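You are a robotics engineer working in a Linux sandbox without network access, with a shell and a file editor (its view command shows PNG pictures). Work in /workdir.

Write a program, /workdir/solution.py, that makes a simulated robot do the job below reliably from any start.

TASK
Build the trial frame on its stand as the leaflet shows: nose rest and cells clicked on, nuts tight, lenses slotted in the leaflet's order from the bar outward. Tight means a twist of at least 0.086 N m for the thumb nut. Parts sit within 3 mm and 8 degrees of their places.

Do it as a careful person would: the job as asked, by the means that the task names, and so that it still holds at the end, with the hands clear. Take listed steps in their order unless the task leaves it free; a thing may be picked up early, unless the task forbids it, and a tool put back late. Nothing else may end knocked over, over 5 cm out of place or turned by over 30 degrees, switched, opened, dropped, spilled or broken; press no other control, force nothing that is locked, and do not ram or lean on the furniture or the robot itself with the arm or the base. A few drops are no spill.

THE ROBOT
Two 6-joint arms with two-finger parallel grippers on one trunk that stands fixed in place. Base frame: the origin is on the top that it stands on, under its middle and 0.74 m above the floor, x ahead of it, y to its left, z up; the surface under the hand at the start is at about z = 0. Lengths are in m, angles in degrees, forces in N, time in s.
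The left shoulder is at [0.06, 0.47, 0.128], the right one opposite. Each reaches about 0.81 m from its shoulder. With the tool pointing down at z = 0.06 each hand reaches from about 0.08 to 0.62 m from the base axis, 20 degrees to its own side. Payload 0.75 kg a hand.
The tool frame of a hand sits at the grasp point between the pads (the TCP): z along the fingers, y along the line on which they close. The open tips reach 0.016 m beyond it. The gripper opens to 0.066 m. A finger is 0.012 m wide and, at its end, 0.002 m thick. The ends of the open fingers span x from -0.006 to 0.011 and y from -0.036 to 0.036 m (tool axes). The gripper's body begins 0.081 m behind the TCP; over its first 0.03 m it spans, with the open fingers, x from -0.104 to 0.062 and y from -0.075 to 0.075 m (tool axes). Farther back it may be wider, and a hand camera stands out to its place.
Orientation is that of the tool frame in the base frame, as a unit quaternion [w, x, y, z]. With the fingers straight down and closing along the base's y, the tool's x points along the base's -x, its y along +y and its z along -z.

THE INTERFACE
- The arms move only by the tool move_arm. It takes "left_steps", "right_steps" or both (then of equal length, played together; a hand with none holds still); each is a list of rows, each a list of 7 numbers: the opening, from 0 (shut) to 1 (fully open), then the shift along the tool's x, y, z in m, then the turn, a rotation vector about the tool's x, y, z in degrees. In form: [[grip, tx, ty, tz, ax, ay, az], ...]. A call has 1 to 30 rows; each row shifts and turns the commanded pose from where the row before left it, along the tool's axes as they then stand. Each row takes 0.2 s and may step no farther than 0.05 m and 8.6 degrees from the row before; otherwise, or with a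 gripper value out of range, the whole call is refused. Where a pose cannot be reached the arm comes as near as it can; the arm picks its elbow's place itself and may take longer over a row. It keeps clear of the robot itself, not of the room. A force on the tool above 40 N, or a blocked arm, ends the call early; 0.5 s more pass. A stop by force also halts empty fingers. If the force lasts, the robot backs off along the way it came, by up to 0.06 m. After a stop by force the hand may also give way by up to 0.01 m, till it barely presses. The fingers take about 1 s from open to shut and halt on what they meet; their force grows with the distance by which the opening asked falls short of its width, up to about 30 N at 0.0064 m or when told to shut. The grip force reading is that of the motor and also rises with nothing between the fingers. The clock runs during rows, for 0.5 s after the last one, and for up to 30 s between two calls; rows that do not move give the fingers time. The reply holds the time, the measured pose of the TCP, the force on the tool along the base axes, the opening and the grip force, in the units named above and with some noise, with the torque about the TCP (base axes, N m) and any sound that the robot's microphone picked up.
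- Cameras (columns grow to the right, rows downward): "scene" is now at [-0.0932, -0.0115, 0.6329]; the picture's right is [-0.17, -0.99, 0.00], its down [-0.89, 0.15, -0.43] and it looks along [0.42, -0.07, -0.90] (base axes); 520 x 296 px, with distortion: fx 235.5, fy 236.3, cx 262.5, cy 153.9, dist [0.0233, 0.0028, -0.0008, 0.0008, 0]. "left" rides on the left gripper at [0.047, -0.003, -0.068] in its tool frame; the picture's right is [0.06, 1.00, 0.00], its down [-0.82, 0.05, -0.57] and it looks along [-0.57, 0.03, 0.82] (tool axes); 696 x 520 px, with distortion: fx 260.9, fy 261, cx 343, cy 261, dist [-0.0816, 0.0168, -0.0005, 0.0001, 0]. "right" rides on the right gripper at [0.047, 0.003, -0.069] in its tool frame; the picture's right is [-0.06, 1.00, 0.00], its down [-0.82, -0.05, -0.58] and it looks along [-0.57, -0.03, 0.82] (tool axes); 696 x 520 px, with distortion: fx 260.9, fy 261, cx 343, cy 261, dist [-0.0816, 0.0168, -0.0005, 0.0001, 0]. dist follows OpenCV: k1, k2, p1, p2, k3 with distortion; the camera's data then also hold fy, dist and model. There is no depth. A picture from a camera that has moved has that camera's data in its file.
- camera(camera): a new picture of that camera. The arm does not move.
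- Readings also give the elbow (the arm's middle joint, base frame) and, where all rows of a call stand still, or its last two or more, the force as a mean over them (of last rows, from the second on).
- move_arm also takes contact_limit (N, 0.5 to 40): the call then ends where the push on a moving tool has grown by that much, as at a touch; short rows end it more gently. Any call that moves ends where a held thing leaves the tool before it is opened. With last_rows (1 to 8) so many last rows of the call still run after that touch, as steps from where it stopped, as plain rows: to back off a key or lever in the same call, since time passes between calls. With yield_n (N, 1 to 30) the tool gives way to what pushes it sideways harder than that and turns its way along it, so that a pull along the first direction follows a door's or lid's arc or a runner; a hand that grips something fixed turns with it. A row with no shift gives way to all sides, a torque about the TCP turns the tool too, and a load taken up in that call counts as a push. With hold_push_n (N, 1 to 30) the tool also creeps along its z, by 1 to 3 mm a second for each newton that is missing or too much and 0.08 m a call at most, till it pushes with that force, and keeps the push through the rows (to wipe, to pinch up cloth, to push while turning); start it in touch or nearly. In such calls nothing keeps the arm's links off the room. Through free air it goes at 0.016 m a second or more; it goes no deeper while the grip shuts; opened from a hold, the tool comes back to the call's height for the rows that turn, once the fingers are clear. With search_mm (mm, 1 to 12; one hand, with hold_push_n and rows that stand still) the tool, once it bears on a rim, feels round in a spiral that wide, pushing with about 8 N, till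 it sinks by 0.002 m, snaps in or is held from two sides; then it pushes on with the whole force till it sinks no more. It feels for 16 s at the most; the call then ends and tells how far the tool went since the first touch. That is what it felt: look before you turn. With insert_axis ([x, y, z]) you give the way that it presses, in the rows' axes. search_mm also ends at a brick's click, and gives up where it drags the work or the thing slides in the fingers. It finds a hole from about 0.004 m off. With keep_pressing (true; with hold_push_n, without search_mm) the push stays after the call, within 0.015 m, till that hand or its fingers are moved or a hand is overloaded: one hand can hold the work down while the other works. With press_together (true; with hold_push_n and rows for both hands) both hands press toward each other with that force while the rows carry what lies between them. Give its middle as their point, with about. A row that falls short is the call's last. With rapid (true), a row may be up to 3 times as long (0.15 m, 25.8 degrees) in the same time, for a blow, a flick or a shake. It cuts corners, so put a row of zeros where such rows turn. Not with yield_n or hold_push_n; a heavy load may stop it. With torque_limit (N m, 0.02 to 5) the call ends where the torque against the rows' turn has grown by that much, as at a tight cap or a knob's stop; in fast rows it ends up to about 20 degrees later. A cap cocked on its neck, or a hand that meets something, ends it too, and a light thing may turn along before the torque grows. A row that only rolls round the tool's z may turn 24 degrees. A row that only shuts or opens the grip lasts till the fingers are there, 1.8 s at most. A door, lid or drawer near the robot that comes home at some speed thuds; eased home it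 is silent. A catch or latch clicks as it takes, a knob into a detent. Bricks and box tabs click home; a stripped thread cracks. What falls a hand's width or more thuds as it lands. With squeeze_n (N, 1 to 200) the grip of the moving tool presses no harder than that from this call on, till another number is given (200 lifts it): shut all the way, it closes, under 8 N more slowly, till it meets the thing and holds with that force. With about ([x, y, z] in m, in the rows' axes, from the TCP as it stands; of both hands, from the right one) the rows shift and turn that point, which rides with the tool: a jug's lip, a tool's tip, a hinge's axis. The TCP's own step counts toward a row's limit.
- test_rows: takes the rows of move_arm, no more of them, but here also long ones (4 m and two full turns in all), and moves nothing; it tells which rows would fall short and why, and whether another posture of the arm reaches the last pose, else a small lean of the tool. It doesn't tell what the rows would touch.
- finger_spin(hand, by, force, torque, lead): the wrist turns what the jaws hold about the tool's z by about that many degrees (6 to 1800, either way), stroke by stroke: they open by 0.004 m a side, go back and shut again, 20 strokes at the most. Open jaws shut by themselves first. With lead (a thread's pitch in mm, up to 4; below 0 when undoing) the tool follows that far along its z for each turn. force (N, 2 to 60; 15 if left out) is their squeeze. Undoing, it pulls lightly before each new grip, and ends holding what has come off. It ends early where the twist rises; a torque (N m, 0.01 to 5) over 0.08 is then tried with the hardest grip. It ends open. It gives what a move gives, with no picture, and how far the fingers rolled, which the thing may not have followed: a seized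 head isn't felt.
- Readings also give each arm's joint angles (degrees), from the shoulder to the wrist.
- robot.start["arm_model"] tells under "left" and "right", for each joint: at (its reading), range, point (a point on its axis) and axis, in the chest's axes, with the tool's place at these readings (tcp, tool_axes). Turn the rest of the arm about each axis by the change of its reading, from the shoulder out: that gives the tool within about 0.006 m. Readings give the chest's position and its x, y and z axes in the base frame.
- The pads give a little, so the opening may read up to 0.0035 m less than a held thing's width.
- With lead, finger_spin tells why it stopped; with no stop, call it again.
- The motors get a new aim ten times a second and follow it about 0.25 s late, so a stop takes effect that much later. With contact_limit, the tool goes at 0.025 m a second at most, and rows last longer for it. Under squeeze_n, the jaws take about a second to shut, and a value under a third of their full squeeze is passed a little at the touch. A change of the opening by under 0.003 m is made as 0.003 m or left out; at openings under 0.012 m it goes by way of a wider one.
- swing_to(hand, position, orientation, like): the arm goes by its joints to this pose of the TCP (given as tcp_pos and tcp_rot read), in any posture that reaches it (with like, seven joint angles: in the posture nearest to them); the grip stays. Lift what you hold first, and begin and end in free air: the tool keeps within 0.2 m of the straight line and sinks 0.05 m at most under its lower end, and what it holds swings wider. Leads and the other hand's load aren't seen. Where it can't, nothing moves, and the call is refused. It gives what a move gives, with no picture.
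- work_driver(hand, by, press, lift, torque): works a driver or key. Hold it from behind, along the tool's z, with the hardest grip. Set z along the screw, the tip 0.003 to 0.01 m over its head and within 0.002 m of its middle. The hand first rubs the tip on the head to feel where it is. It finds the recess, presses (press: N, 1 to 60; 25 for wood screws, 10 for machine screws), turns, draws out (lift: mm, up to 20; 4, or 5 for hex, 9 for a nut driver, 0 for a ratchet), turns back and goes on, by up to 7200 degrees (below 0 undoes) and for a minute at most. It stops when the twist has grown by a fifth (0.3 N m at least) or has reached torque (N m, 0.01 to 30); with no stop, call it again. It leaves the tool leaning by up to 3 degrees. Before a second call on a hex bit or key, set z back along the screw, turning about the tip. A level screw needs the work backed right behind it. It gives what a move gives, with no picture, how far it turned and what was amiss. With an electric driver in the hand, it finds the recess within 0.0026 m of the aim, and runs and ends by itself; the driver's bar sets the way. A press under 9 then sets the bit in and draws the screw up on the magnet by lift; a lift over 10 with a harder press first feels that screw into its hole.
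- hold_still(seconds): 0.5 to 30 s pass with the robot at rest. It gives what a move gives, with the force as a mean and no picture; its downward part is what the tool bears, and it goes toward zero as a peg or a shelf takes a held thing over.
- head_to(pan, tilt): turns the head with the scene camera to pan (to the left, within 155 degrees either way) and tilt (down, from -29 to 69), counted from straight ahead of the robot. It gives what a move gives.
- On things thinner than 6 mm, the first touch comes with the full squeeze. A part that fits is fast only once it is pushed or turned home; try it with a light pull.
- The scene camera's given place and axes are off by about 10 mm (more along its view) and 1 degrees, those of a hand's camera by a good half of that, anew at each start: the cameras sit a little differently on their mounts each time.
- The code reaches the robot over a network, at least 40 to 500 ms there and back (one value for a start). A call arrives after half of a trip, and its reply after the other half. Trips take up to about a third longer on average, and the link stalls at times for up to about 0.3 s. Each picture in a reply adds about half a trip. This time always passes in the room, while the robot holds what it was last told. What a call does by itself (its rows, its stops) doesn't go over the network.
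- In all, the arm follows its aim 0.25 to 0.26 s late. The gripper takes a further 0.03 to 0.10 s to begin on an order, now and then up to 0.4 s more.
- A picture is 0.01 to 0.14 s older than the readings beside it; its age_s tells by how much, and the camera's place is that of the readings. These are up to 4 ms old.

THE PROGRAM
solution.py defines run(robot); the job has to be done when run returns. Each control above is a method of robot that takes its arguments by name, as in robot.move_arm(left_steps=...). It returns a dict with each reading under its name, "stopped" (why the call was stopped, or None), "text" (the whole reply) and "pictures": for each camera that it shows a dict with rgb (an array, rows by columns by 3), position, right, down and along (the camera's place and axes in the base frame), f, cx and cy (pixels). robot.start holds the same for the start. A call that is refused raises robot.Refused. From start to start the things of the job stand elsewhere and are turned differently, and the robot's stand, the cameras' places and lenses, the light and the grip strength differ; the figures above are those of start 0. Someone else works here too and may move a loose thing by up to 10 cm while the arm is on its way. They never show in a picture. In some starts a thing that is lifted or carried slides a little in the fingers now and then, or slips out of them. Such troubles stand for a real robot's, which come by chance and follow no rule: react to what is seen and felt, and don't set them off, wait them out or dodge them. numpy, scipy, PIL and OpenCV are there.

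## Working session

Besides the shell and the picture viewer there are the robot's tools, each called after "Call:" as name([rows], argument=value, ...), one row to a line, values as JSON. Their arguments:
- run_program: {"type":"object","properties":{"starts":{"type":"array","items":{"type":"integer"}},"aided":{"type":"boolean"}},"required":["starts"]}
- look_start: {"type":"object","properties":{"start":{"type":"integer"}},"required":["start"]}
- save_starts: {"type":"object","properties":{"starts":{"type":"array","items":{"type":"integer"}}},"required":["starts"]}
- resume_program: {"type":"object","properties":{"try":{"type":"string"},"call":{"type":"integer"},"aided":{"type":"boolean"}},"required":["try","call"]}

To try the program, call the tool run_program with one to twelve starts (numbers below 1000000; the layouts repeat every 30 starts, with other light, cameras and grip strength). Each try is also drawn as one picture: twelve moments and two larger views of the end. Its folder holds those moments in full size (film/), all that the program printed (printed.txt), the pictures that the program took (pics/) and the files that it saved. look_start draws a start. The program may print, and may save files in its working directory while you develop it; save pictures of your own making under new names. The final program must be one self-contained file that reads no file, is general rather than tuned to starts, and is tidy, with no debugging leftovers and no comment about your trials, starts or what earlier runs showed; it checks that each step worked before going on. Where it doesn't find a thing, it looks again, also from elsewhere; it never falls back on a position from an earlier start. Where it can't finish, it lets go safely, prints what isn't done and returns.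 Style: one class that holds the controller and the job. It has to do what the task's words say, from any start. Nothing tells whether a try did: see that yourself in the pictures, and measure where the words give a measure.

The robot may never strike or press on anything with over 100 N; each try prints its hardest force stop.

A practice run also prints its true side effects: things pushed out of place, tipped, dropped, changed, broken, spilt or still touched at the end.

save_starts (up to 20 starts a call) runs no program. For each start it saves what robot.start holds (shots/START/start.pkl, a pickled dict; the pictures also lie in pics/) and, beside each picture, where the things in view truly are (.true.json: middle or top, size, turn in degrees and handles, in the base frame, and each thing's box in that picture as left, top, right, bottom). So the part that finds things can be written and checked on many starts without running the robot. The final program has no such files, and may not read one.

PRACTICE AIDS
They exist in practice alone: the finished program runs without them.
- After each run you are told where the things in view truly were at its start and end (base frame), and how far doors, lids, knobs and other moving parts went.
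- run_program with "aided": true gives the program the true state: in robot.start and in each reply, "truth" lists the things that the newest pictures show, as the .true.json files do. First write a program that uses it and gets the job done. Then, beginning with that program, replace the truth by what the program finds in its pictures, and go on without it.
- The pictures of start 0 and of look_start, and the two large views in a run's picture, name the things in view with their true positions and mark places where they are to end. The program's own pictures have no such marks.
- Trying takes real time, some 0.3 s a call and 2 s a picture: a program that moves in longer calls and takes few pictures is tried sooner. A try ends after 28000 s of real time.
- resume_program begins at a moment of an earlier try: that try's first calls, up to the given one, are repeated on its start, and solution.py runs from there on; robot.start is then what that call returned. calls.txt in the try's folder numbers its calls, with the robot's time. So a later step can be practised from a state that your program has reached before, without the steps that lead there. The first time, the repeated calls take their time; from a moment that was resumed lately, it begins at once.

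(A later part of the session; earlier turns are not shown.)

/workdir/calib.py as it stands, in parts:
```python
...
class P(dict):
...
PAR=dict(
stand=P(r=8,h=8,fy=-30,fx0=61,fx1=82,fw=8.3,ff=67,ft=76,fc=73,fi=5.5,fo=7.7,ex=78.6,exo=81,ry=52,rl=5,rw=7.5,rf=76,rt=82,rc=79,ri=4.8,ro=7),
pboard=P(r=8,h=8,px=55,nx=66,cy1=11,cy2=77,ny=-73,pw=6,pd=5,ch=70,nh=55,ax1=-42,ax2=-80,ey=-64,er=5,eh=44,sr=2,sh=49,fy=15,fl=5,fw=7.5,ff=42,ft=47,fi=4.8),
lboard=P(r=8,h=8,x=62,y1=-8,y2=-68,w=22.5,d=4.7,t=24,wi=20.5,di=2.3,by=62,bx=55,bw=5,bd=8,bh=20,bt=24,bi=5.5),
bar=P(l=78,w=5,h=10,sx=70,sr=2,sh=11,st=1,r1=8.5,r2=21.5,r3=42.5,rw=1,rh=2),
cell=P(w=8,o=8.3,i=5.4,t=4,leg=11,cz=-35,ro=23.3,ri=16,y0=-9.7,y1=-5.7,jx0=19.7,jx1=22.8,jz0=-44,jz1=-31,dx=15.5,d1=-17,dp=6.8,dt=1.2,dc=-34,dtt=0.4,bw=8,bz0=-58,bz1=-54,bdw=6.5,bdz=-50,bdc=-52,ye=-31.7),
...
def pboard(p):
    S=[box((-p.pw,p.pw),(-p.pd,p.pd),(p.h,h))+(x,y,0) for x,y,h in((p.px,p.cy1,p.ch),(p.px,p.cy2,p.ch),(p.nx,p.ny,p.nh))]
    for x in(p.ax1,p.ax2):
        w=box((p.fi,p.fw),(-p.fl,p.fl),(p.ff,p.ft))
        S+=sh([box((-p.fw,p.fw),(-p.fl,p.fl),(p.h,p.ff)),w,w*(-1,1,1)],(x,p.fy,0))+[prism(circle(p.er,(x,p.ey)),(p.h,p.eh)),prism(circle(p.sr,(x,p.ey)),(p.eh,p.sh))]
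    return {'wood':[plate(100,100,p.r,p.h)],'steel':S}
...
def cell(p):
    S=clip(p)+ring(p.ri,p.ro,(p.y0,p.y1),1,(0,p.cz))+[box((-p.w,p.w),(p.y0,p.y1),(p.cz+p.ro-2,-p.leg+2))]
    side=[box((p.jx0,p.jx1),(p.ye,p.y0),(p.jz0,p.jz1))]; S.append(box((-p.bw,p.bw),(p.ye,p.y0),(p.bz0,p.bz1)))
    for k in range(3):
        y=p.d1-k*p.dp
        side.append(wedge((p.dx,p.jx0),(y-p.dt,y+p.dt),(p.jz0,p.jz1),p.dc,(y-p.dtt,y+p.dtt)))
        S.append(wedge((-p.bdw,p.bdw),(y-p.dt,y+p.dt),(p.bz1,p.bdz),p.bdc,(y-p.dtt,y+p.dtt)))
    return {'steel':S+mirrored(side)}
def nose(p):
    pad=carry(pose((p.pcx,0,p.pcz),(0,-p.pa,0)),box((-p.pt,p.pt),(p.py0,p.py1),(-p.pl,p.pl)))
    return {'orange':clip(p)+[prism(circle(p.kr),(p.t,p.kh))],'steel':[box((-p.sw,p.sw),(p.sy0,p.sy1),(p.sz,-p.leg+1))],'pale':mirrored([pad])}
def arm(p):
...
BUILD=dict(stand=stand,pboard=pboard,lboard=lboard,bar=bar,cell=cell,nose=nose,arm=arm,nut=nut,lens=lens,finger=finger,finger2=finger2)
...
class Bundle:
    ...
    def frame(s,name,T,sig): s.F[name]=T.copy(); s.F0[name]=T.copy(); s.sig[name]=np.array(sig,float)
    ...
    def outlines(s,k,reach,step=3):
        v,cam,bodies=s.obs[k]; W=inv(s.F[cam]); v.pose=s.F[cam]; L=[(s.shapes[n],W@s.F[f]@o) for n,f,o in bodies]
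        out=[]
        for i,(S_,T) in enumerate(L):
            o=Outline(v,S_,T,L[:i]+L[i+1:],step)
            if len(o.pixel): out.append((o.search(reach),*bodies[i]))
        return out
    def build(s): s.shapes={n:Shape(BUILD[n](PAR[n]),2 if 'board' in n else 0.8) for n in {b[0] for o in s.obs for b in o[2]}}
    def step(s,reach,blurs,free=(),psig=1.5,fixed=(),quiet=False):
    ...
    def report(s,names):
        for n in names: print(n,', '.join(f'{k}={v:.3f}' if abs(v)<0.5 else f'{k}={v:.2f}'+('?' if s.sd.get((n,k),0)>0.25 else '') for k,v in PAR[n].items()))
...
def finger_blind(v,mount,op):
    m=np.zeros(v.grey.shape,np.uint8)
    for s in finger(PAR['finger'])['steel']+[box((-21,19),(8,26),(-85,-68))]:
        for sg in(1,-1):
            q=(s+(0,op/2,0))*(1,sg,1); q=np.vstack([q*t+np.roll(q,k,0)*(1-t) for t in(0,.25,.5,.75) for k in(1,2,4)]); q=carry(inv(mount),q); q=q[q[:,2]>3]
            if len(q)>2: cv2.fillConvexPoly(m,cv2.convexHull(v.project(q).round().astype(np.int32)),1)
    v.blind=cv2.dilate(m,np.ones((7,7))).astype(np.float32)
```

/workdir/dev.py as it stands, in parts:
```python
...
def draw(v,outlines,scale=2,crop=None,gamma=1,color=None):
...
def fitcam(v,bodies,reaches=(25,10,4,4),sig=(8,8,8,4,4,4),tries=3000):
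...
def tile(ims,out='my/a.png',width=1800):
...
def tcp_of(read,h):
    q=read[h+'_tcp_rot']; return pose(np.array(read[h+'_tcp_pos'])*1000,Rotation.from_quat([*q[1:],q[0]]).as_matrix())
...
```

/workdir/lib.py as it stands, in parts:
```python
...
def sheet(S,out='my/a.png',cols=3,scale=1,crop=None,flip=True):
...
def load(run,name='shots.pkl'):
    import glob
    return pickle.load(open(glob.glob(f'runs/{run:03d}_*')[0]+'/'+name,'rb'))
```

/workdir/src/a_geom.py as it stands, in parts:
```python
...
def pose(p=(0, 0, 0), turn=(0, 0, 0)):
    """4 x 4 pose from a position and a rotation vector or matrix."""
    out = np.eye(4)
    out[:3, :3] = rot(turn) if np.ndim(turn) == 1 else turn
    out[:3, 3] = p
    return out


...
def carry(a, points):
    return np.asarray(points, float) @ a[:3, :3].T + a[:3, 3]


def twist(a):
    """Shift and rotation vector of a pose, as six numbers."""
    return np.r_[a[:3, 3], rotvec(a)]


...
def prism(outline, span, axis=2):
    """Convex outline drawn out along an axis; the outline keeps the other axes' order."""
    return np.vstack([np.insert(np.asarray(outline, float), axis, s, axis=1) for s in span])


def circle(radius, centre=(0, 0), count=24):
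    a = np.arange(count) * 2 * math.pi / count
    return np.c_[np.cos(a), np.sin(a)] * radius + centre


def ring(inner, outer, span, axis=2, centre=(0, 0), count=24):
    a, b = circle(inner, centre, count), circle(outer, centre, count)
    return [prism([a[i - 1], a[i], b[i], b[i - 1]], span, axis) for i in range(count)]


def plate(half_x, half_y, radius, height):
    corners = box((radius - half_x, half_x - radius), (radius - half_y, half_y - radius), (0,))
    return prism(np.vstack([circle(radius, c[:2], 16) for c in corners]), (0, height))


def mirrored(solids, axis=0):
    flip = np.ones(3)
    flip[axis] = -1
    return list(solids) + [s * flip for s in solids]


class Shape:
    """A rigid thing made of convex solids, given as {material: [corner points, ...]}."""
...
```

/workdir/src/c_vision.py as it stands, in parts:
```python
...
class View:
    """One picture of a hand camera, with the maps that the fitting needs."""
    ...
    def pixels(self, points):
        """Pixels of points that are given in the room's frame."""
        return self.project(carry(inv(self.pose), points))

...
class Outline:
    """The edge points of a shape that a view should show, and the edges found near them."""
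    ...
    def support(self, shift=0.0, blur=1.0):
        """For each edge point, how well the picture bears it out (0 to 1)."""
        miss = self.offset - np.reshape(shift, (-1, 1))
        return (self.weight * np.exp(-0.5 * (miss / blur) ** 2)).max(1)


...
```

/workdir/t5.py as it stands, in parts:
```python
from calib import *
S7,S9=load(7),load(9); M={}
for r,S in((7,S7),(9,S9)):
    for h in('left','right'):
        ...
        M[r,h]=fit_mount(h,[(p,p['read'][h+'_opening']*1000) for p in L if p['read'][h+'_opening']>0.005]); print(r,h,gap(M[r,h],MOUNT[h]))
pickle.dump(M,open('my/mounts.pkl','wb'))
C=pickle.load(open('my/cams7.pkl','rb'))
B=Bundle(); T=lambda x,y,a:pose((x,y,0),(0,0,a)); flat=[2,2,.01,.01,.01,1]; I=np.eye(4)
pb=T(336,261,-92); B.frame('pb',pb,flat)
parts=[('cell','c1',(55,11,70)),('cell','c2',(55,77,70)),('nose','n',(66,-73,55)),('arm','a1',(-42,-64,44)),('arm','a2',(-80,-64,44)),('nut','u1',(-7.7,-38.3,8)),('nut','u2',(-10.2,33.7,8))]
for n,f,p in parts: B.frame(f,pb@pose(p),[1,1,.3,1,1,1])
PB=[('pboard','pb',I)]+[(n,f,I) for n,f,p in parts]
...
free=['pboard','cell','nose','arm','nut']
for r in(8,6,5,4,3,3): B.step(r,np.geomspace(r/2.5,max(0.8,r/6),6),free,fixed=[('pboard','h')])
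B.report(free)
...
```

View /workdir/my/a.png

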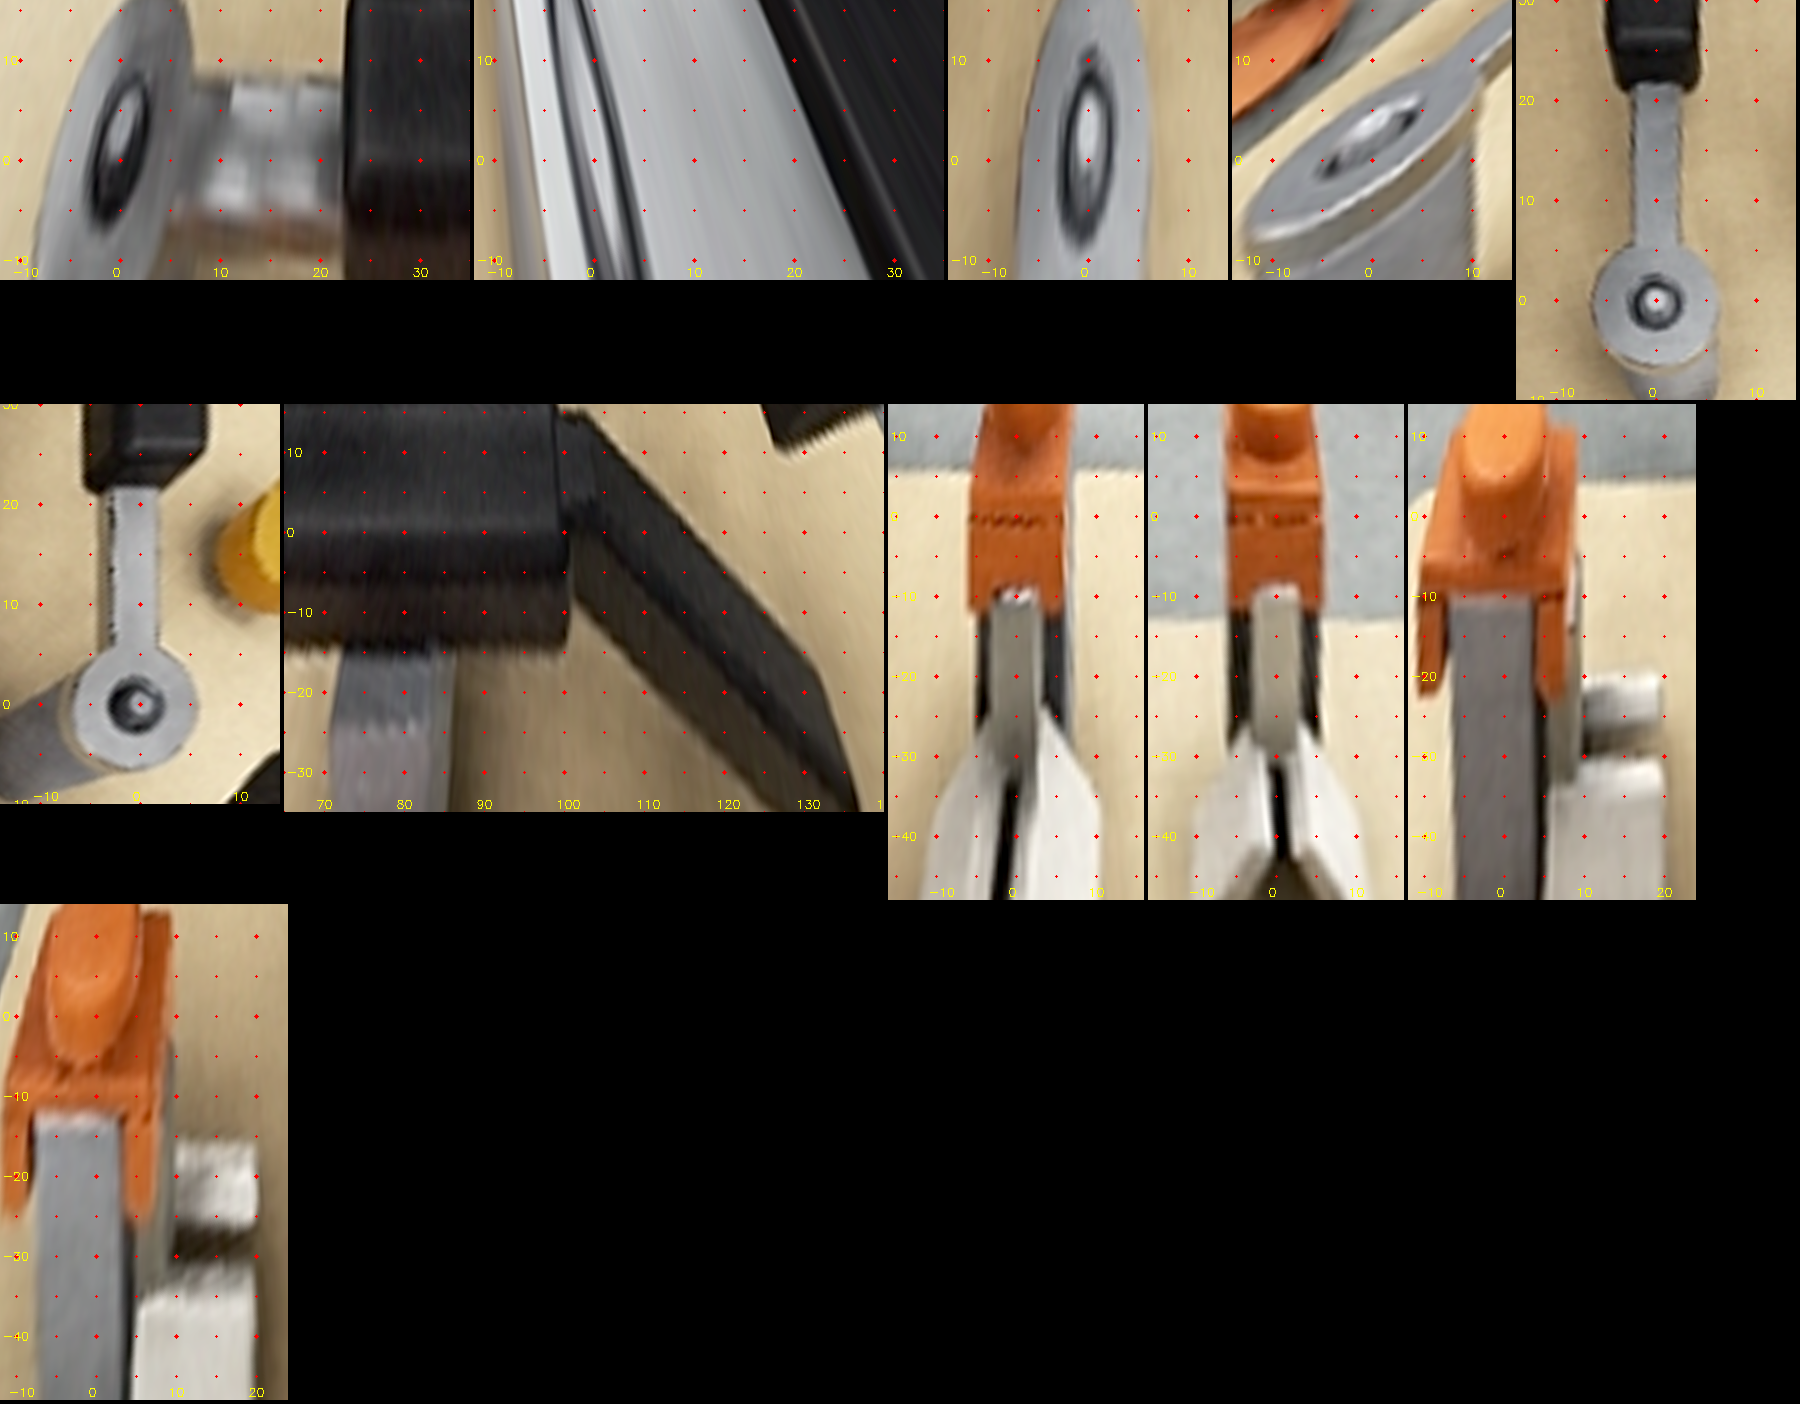

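```bash
cd /workdir && python - <<'E'
import re
s=open('calib.py').read()
def setp(n,t):
    global s
    s=re.sub(r'\n'+n+r'=P\(.*\),\n','\n'+n+'=P('+t+'),\n',s,count=1)
setp('pboard','r=8,h=8,px=55,nx=66,cy1=12,cy2=78,ny=-72,pw=6.8,npw=5,pd=4.8,ch=70,nh=54,ax1=-42.3,ax2=-80.4,ey=-65.2,er=6,eh=43,sr=1.6,sh=47,fy=15,fl=5,fw=8,ff=43,ft=48,fi=5.3')
setp('cell','w=8,o=8.3,i=5.4,t=4,leg=11,cz=-35.6,ro=23.4,ri=16.8,y0=-8.8,y1=-5.6,jx0=20,jx1=23,jz0=-45,jz1=-33,dx=15.5,d1=-16,dp=7,dt=1.4,dc=-34,dz=-31,dtt=0.3,bw=8,bz0=-58.5,bz1=-55,bdw=6.2,bdz=-49,bdc=-52,ye=-31.5')
setp('nose','w=6,o=8.3,i=5.4,t=4,leg=11,kr=5,kh=12,sw=2.9,sy0=6,sy1=9.3,sz=-28,st=-8,py0=6,py1=19.7,pcx=5.8,pcz=-33,pl=7.5,pt=1.4,pa=29')
setp('arm','ro=6.5,ri=2.8,t=3,nw=2.4,b0=22.5,b1=100,bw=4.4,bz0=0,bz1=9.7,hw=2.9,hy=116,hz=-10,hl=23,ht=3.8,ha=46')
s=s.replace("S=[box((-p.pw,p.pw),(-p.pd,p.pd),(p.h,h))+(x,y,0) for x,y,h in((p.px,p.cy1,p.ch),(p.px,p.cy2,p.ch),(p.nx,p.ny,p.nh))]","S=[box((-w,w),(-p.pd,p.pd),(p.h,h))+(x,y,0) for x,y,h,w in((p.px,p.cy1,p.ch,p.pw),(p.px,p.cy2,p.ch,p.pw),(p.nx,p.ny,p.nh,p.npw))]")
s=s.replace("for k in range(3):\n        y=p.d1","for k in range(-1,3):\n        y=p.d1").replace("(p.jz0,p.jz1),p.dc,","(p.jz0,p.dz),p.dc,").replace("(p.sz,-p.leg+1)","(p.sz,p.st)")
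open('calib.py','w').write(s)
s=open('t5.py').read()
s=s[s.index("C=pickle.load(open('my/cams7"):]
s="from calib import *\nS7=load(7); M=pickle.load(open('my/mounts.pkl','rb'))\n"+s.replace("(55,11,70)","(55,12,70)").replace("(55,77,70)","(55,78.3,70)").replace("(66,-73,55)","(66,-72,54)").replace("(-42,-64,44)","(-42.3,-65.2,43)").replace("(-80,-64,44)","(-80.4,-65.2,43)").replace("[('pboard','h')]","[('pboard','h'),('cell','t'),('nose','t'),('arm','t'),('pboard','eh'),('pboard','sr'),('pboard','sh')]").replace("[1,1,.3,1,1,1]","[1,1,1,1,1,1]").replace("for r in(8,6,5,4,3,3)","for r in(5,4,3,3,3)")
open('t5.py','w').write(s)
E
cat > t7.py <<'E'
from calib import *
S7,S9=load(7),load(9); M=pickle.load(open('my/mounts.pkl','rb'))
B=Bundle(); T=lambda x,y,a:pose((x,y,0),(0,0,a)); flat=[2,2,.01,.01,.01,1]; I=np.eye(4)
B.frame('lb',T(339,-200,-85),flat); B.frame('st',T(291,31,91),flat); B.frame('st2',T(362,40,92),flat)
parts=[('bar','bar',(0,62,30))]+[(c,c,(x,y,28)) for y,row in((-8,('blue','red','white')),(-68,('black','green','yellow'))) for x,c in zip((-62,0,62),row)]
for n,f,p in parts: B.frame(f,B.F['lb']@pose(p),[1,1,1,3,3,1])
LB=[('lboard','lb',I)]+[(n,f,I) for n,f,p in parts]
sh_={n:Shape(BUILD[n](PAR[n]),2) for n in('stand','lboard')}
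def add(r,S,i,bod):
    h=S[i]['cam']; v=View(S[i]); v.pose=tcp_of(S[i]['read'],h)@M[r,h]; finger_blind(v,M[r,h],66)
    x,O=fitcam(v,[(sh_[n],B.F[f]) for n,f,_ in bod if n in sh_],sig=(6,6,6,3,3,3)); sup=np.concatenate([o.support() for o in O]).mean()
    if sup<0.3: print('bad',r,i,x,sup); return
    B.frame((r,i),v.pose,[5,5,5,3,3,3]); B.add(v,(r,i),bod)
for i in range(0,39): add(9,S9,i,LB+[('stand','st',I)])
for i in range(33,46): add(7,S7,i,[('stand','st2',I)])
for r in(8,6,5): B.step(r,np.geomspace(r/2.5,max(0.8,r/6),6))
free=['lboard','stand','bar','lens']
for r in(6,5,4,3,3,3): B.step(r,np.geomspace(r/2.5,max(0.8,r/6),6),free,fixed=[('lboard','h'),('stand','h'),('bar','sx')])
B.report(free)
for n,f,p in parts: print(f,twist(inv(B.F['lb'])@B.F[f]))
pickle.dump(({k:dict(v) for k,v in PAR.items()},B.F),open('my/lb.pkl','wb'))
B.build(); K={o[1]:k for k,o in enumerate(B.obs)}
sheet([draw(B.obs[K[k]][0],[o[0] for o in B.outlines(K[k],4,4)],3,(200,130,500,370),gamma=0.8) for k in((9,3),(9,20),(9,30),(7,42))],cols=2)
E
python t5.py | tail -13; python t7.py
```

```text
support 0.634 53311
pboard r=7.79, h=8.00, px=55.08, nx=66.13, cy1=12.10, cy2=78.37, ny=-72.20, pw=6.81, npw=5.80, pd=4.69, ch=70.00?, nh=54.53, ax1=-42.30, ax2=-80.39, ey=-65.19, er=5.92, eh=43.00, sr=1.60, sh=47.00, fy=15.00, fl=4.86, fw=7.90, ff=41.13?, ft=48.04, fi=5.93
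cell w=7.75, o=8.34, i=5.57, t=4.00, leg=10.94, cz=-35.81, ro=23.40, ri=17.01, y0=-9.05, y1=-5.67, jx0=19.96, jx1=22.96, jz0=-45.10, jz1=-33.18, dx=15.52, d1=-15.83, dp=7.04, dt=1.44, dc=-32.92, dz=-31.45, dtt=-0.021, bw=8.60, bz0=-57.38, bz1=-55.40, bdw=7.17, bdz=-51.34, bdc=-54.13, ye=-31.37
nose w=5.87, o=8.43, i=5.50, t=4.00, leg=10.90, kr=5.19, kh=11.70, sw=2.88, sy0=6.00, sy1=9.26, sz=-25.43?, st=-8.63?, py0=6.37, py1=19.63, pcx=5.85, pcz=-33.45, pl=7.14, pt=1.18, pa=30.48?
arm ro=6.53, ri=2.88, t=3.00, nw=2.43, b0=22.65, b1=99.02, bw=4.36, bz0=0.52, bz1=9.49, hw=2.84, hy=115.62, hz=-9.22, hl=23.41, ht=3.90, ha=47.32
nut r=7.78, h=12.09?, cr=5.46?, ch=3.05?, ri=2.37
c1 [54.96 12.12 70.18  0.34 -0.22 -0.15]
c2 [55.03 78.42 70.09  0.35  0.03  0.08]
n [ 66.   -72.22  54.47  -0.69  -0.08   0.05]
a1 [-42.35 -65.25  42.95  -0.16  -0.32  -0.02]
a2 [-80.32 -65.25  42.89  -0.19  -0.72   0.13]
u1 [ -8.23 -38.29   8.08   0.22   0.57   0.09]
u2 [-11.16  33.04   8.01  -0.41  -0.03   0.01]
bad 9 21 [ -3.62 -10.51   1.39   3.15  -0.59   1.85] 0.29584760063825905
bad 9 23 [-7.84  9.32 -3.17  0.97 -0.17  2.58] 0.2866377417681945
bad 9 36 [-9.44  2.   -6.78  1.25 -0.78  3.3 ] 0.1760886122641859
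bad 9 37 [-4.75 -7.75  2.34  4.33  0.73  2.17] 0.17538170254327545
support 0.569 71277
support 0.589 70873
support 0.594 70907
support 0.676 70897
support 0.698 71574
support 0.702 70586
support 0.682 71800
support 0.688 71519
support 0.701 71626
lboard r=7.40, h=8.00, x=62.19, y1=-7.95, y2=-68.17, w=21.52, d=4.88, t=24.27, wi=20.60, di=2.85, by=62.30, bx=55.19, bw=4.80, bd=8.44, bh=23.06?, bt=24.10, bi=6.54
stand r=9.78, h=8.00, fy=-30.26, fx0=60.48, fx1=81.94, fw=8.42, ff=64.54, ft=71.95, fc=70.14, fi=5.62, fo=6.38, ex=79.40, exo=79.72, ry=50.17, rl=4.86, rw=7.85, rf=76.68, rt=83.00, rc=81.00, ri=5.25, ro=6.03
bar l=78.01, w=4.87, h=11.35, sx=70.00, sr=1.74, sh=9.90?, st=0.402, r1=7.92, r2=21.75, r3=41.96, rw=-0.073, rh=2.55
lens ro=18.85, ri=13.64, t=1.35, tw=6.67, tt=1.29, th=40.69
bar [-0.13 62.29 32.15 -0.42 -0.07 -0.07]
blue [-63.32  -7.98  27.36  -0.04  -3.92   0.14]
red [-1.13 -8.07 27.41 -0.3  -3.87  0.05]
white [61.01 -8.08 27.34 -0.22 -4.04 -0.44]
black [-63.36 -68.25  27.31  -0.16  -3.91   0.03]
green [ -1.11 -68.22  27.32  -0.26  -3.95   0.23]
yellow [ 61.01 -68.17  27.33  -0.08  -3.9    0.12]
```

View /workdir/my/a.png

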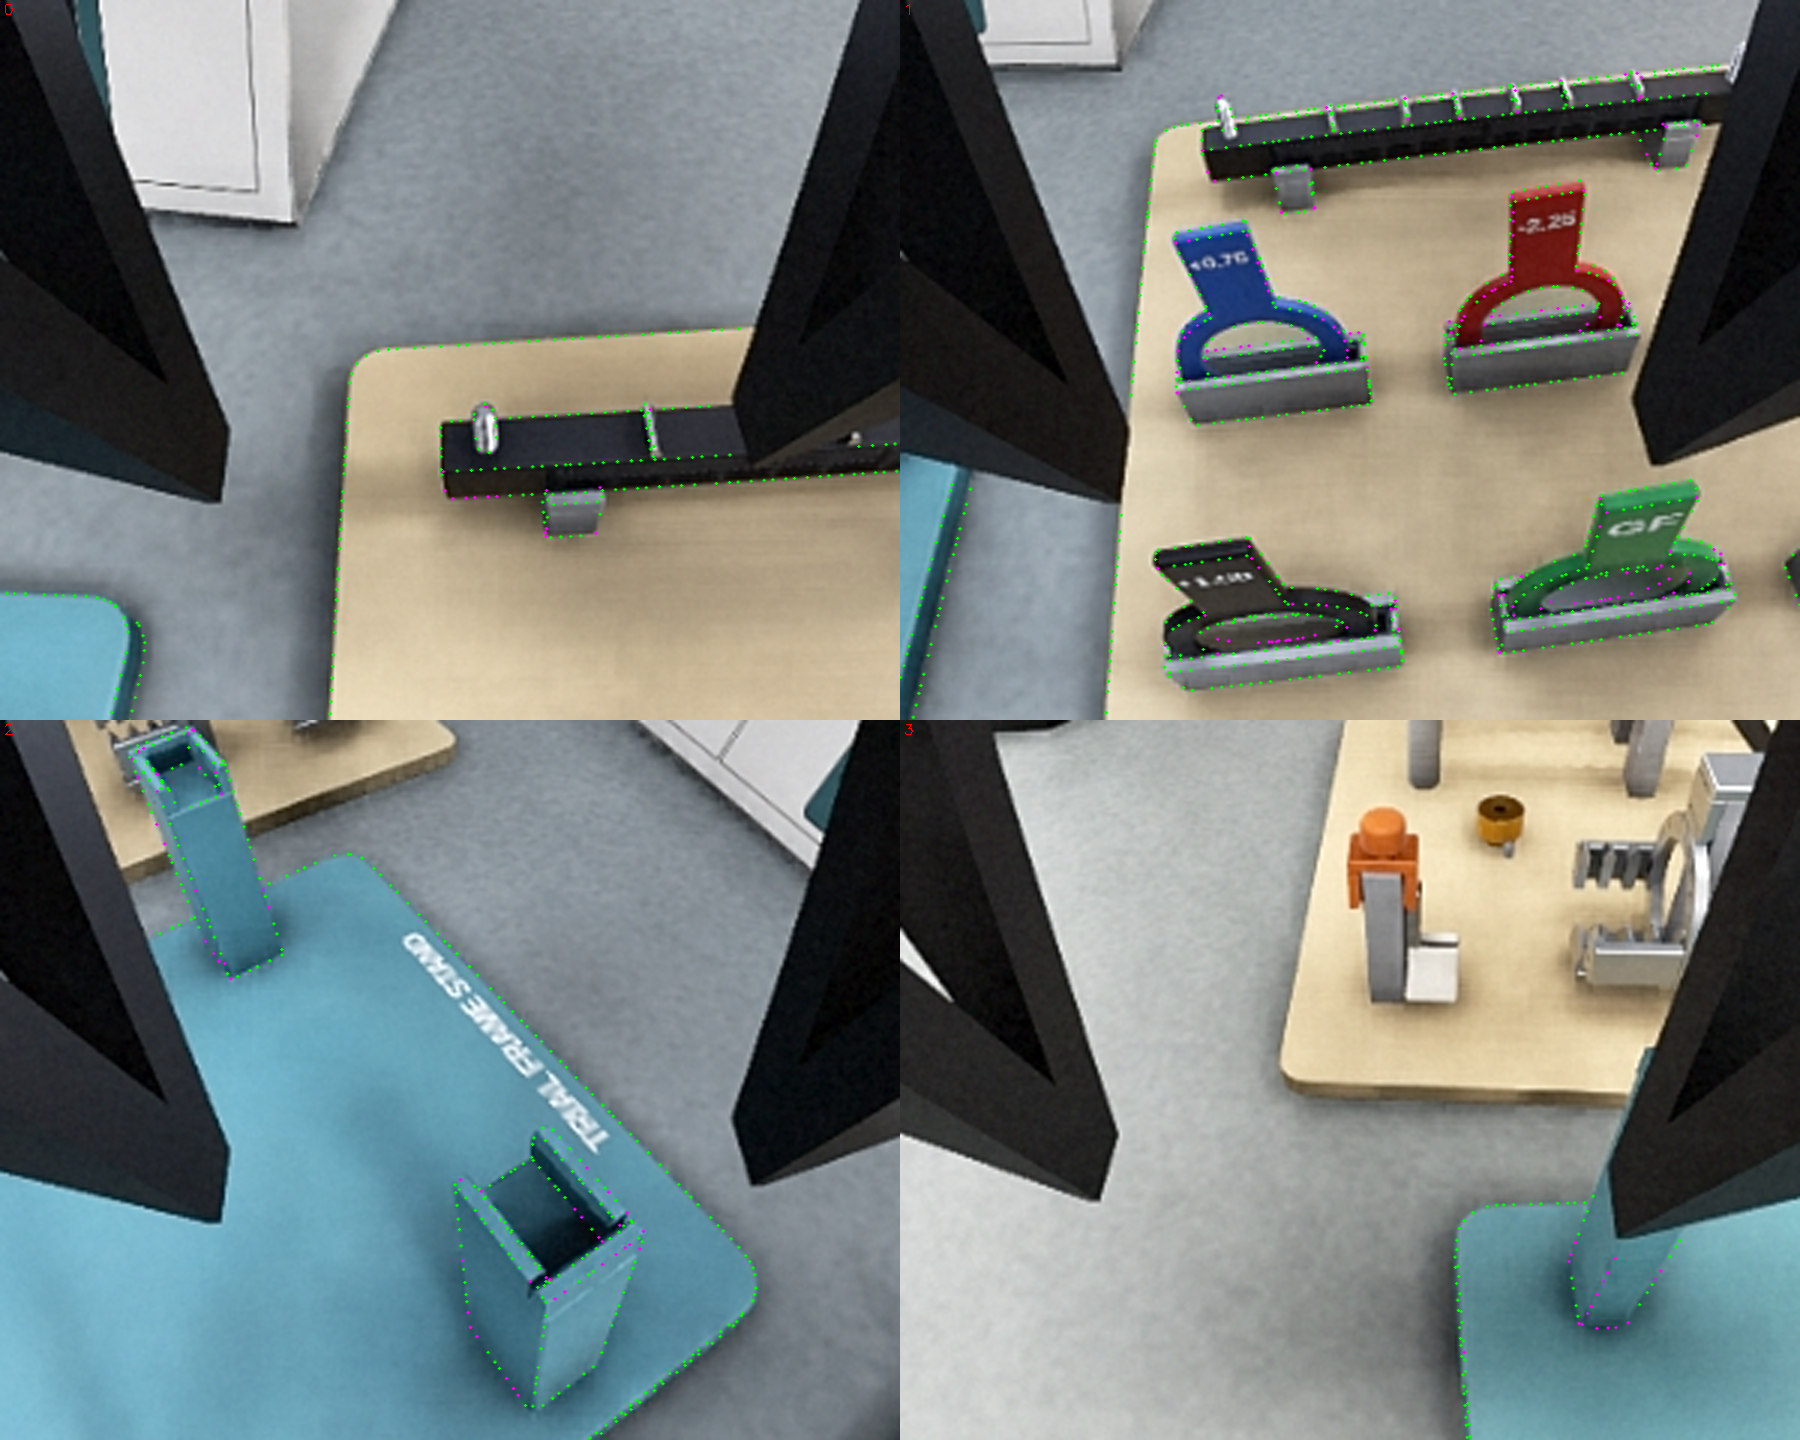

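```bash
cd /workdir && cat > t6.py <<'E'
from calib import *
PP,F=pickle.load(open('my/lb.pkl','rb')); S={7:load(7),9:load(9)}
def crop(r,i,f,p,half=45,sc=5):
    v=View(S[r][i]); v.pose=F[r,i]; u=v.pixels(carry(F[f],[p]))[0]
    return draw(v,[],sc,(u[0]-half,u[1]-half,u[0]+half,u[1]+half),0.8)[::-1,::-1].copy()
def near(r,f,p,n):
    K=[k for k in F if k[0]==r and isinstance(k,tuple) and abs(carry(inv(F[k]),carry(F[f],p))[0])<30]
    return sorted(K,key=lambda k:np.linalg.norm(F[k][:3,3]-carry(F[f],p)))[:n]
ims=[crop(*k,'st',(-70,-30,62),44,4) for k in near(9,'st',(-70,-30,70),5)]+[crop(*k,'st2',(70,-30,62),44,4) for k in near(7,'st2',(70,-30,70),2)]
for p in((70,50,75),(-70,50,75)): ims+=[crop(*k,'st',p,29,6) for k in near(9,'st',p,2)]+[crop(*k,'st2',p,29,6) for k in near(7,'st2',p,1)]
ims+=[crop(*k,'bar',(-60,0,0),44,4) for k in near(9,'bar',(-70,0,0),2)]
tile(ims)
E
python t6.py
```

```text
(no output)
```

View /workdir/my/a.png

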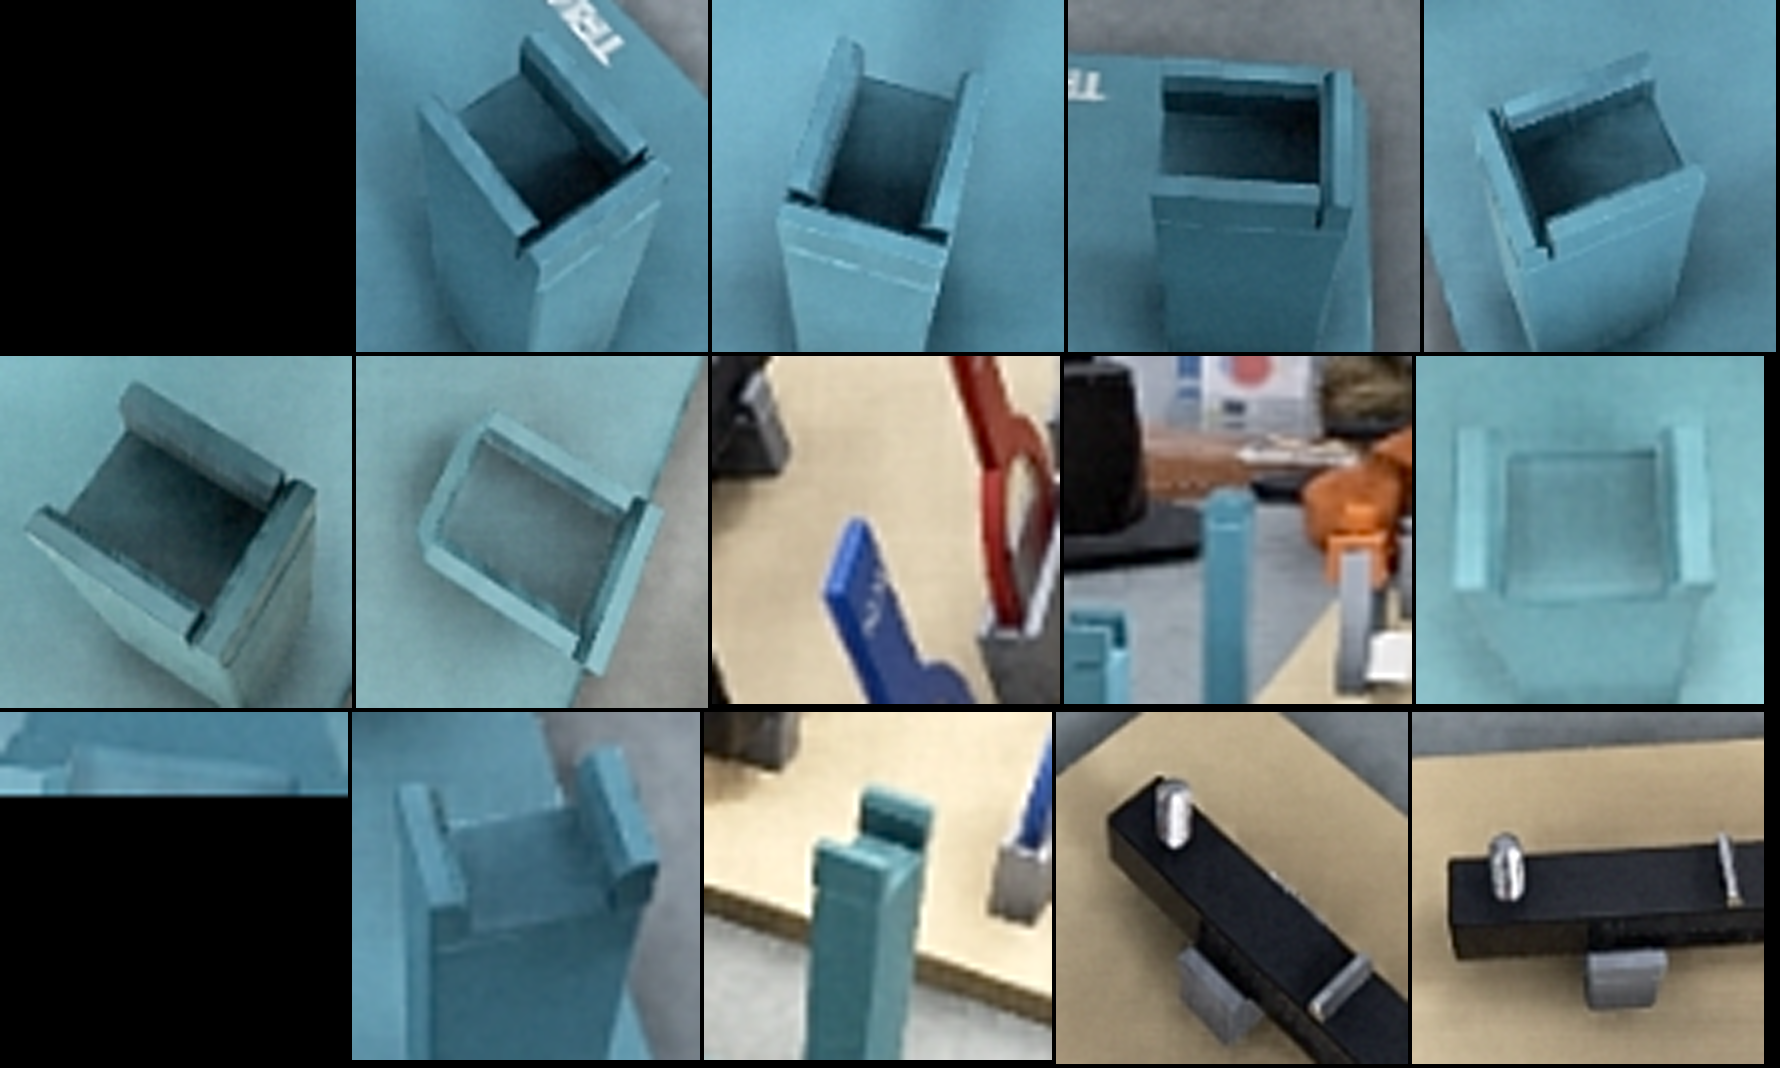

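```bash
cd /workdir && cat > src/b_models.py <<'E'
# ---------------------------------------------------------------------------
# The things of the job. In each, x runs along the bar, z is up and the front
# is toward -y, as they stand in the finished frame.
# ---------------------------------------------------------------------------

def moved(solids, by):
    return [s + np.array(by, float) for s in solids]


def wall(span, foot, top, heights, axis=0):
    """A wall drawn out along an axis that narrows from its foot to its top."""
    low, knee, high = heights
    return prism([(foot[0], low), (foot[1], low), (foot[1], knee), (top[1], high),
                  (top[0], high), (foot[0], knee)], span, axis)


def stand_solids():
    side = wall((60.3, 78.3), (5.5, 8.4), (6.6, 8.4), (64, 70, 72))
    front = [box((60.3, 81.6), (-8.4, 8.4), (8, 64)), *mirrored([side], 1),
             wall((-8.4, 8.4), (78.7, 81.6), (79.7, 81.6), (64, 70, 72), 1)]
    rear = [box((-7.8, 7.8), (-4.9, 4.9), (8, 76.3)),
            *mirrored([wall((-4.9, 4.9), (5.2, 7.8), (6.1, 7.8), (76.3, 80.5, 82.3), 1)])]
    return {'teal': [plate(91.7, 79.7, 9.8, 8)]
            + mirrored(moved(front, (0, -30, 0)) + moved(rear, (70, 50, 0)))}


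def parts_board_solids():
    posts = [box((48.2, 61.8), (y - 4.7, y + 4.7), (8, 70)) for y in (12, 78)]
    posts.append(box((60.2, 71.8), (-76.7, -67.3), (8, 54.3)))
    rest = [box((-7.9, 7.9), (75.1, 84.9), (8, 42)), *mirrored([box((5.6, 7.9), (75.1, 84.9), (42, 48))]),
            prism(circle(5.9), (8, 43)), prism(circle(1.7, count=8), (43, 46.5))]
    return {'wood': [plate(99.65, 99.65, 7.7, 8)],
            'steel': posts + moved(rest, (-42, -65, 0)) + moved(rest, (-80, -65, 0))}


def lens_board_solids():
    holder = mirrored([box((-21.5, 21.5), (2.7, 4.9), (8, 24.2))], 1)
    holder += mirrored([box((20.3, 21.5), (-2.7, 2.7), (8, 24.2))])
    rest = [box((-4.8, 4.8), (-8.4, 8.4), (8, 20)), *mirrored([box((-4.8, 4.8), (6, 8.4), (20, 24))], 1)]
    holders = [s for x in (-62, 0, 62) for y in (-8, -68) for s in moved(holder, (x, y, 0))]
    return {'wood': [plate(99.65, 99.65, 7.7, 8)], 'steel': holders + mirrored(moved(rest, (55, 62, 0)))}


def bar_solids():
    stud = np.vstack([prism(circle(1.9, (70, 0), 16), (0, 8.8)), prism(circle(0.6, (70, 0), 16), (11,))])
    ribs = [box((x - 0.4, x + 0.4), (-4.8, 4.8), (0, 2.2)) for x in (7.9, 21.8, 42)]
    return {'dark': [box((-77.8, 77.8), (-4.9, 4.9), (-11.8, 0))], 'steel': mirrored([stud] + ribs)}


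def clip_solids(half):
    return [box((-half, half), (-8.35, 8.35), (0, 4)), *mirrored([box((-half, half), (5.5, 8.35), (-11, 0))], 1)]


def cell_solids():
    jaw = [box((19.9, 22.9), (-31.3, -9), (-45, -33.1))]
    floor = [box((-8.2, 8.2), (-31.3, -9), (-58, -55.2))]
    for y in (-8.9, -15.9, -22.9, -29.9):
        jaw.append(wall((15.5, 19.9), (y - 1.4, y + 1.4), (y - 0.2, y + 0.2), (-45, -33.5, -31.2)))
        floor.append(wall((-6.6, 6.6), (y - 1.4, y + 1.4), (y - 0.2, y + 0.2), (-55.2, -53, -50.5)))
    hoop = ring(17, 23.3, (-9, -5.7), 1, (0, -35.7)) + [box((-7.8, 7.8), (-9, -5.7), (-14.5, -9))]
    return {'steel': clip_solids(7.8) + hoop + mirrored(jaw) + floor}


def nose_rest_solids():
    pad = carry(pose((5.85, 0, -33.3), (0, -30, 0)), box((-1.3, 1.3), (6.3, 19.6), (-7.6, 7.6)))
    return {'orange': clip_solids(5.9) + [prism(circle(5.15), (4, 11.8))],
            'steel': [box((-2.9, 2.9), (6, 9.3), (-27, -8.6))], 'pale': mirrored([pad])}


def side_arm_solids():
    hook = carry(pose((0, 115.3, -9), (-46.5, 0, 0)), box((-2.85, 2.85), (-23, 23), (-3.8, 3.8)))
    return {'steel': ring(2.8, 6.5, (0, 3), count=16) + [box((-2.4, 2.4), (5, 23.5), (0, 3))],
            'dark': [box((-4.4, 4.4), (22.6, 99), (0.2, 9.6)), hook]}


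def nut_solids():
    return {'brass': ring(2.35, 7.8, (3, 12)) + ring(2.35, 5.5, (0, 3))}


def lens_solids(colour):
    return {colour: ring(13.6, 18.85, (-1.35, 1.35), 1, count=32) + [box((-6.7, 6.7), (-1.35, 1.35), (17, 40.6))]}


def finger_solids():
    """The finger on the +y side of a shut hand, in the tool's frame."""
    def piece(*outline):
        return np.array([(x, y, z) for x, z in outline for y in (
            0.111 * (16 - z) - 0.33, np.interp(z, (-42, -35.5, 16), (25.5, 21.7, 1.7)))])

    bulge = [(19.43 + 7.75 * math.cos(a * RAD), -49.63 + 7.75 * math.sin(a * RAD))
             for a in (45, 25, 5, -15, -35, -55, -72)]
    front, back = [(8.23, 16), (11.93, -1), (19.42, -35.5)], [(-1.47, 16), (-7.97, -1), (-21.1, -35.5)]
    hole = [(2.07, -1), (8.58, -35.5), (9.89, -42.4), (18.86, -51.9), (20.2, -52.6), (17.63, -54.7),
            (-18.45, -54.7), (-11.1, -35.5)]
    neck, heel, toe = (18.9, -38), (-19.5, -58.1), (18.85, -58.1)
    return [piece(*front[:2], *back[:2]), piece(*front[1:], *hole[:2]), piece(front[2], neck, *hole[1:3]),
            piece(neck, *bulge[:4], *hole[2:4]), piece(*bulge[3:], toe, *hole[3:5]), piece(toe, *hole[4:6]),
            piece(toe, heel, *hole[5:7]), piece(*back[1:], hole[0], hole[7]),
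            piece(back[2], (-26.1, -48.6), (-26.9, -52), (-26.7, -54.6), heel, *hole[6:]),
            box((-19.5, 18.85), (7.9, 25.5), (-70.15, -58.1))]
E
cat > t6.py <<'E'
from calib import *
S=load(9); M=pickle.load(open('my/mounts.pkl','rb'))
body={'dark':[box((-20,20),(-62,62),(-101,-81)),box((-22,22),(-24,24),(-200,-101)),box((-104,-20),(-24,24),(-135,-81)),box((20,62),(-16,16),(-90,-62))]}
Sb=Shape(body,2); Fp=Shape({'steel':moved(finger_solids(),(0,33,0))+[s*(1,-1,1) for s in moved(finger_solids(),(0,33,0))]},2)
ims=[]
for i in(51,53,55):
    v=View(S[i]); v.pose=tcp_of(S[i]['read'],'right')@M[9,'right']; finger_blind(v,M[9,'right'],66); T=tcp_of(S[i]['read'],'left')
    x,O=fitcam(v,[(Fp,T)],sig=(6,6,6,3,3,3)); print(x,carry(inv(T),v.pose[:3,3]))
    W=inv(v.pose)@T
    ims.append(draw(v,[Outline(v,Sb,W),Outline(v,Fp,W)],3,(220,160,420,440),0.6)[::-1,::-1].copy())
tile(ims,width=1900)
E
python t6.py
```

```text
[-7.01  1.19 14.77  0.47 -4.18  0.82] [-215.15  -70.   -112.55]
[ -9.64  -4.03 -12.43   2.95   0.1   -0.16] [  71.25 -219.    -85.67]
[-6.56  7.18  4.04 -5.26 -2.05 -0.55] [ 204.04   68.86 -112.47]
```

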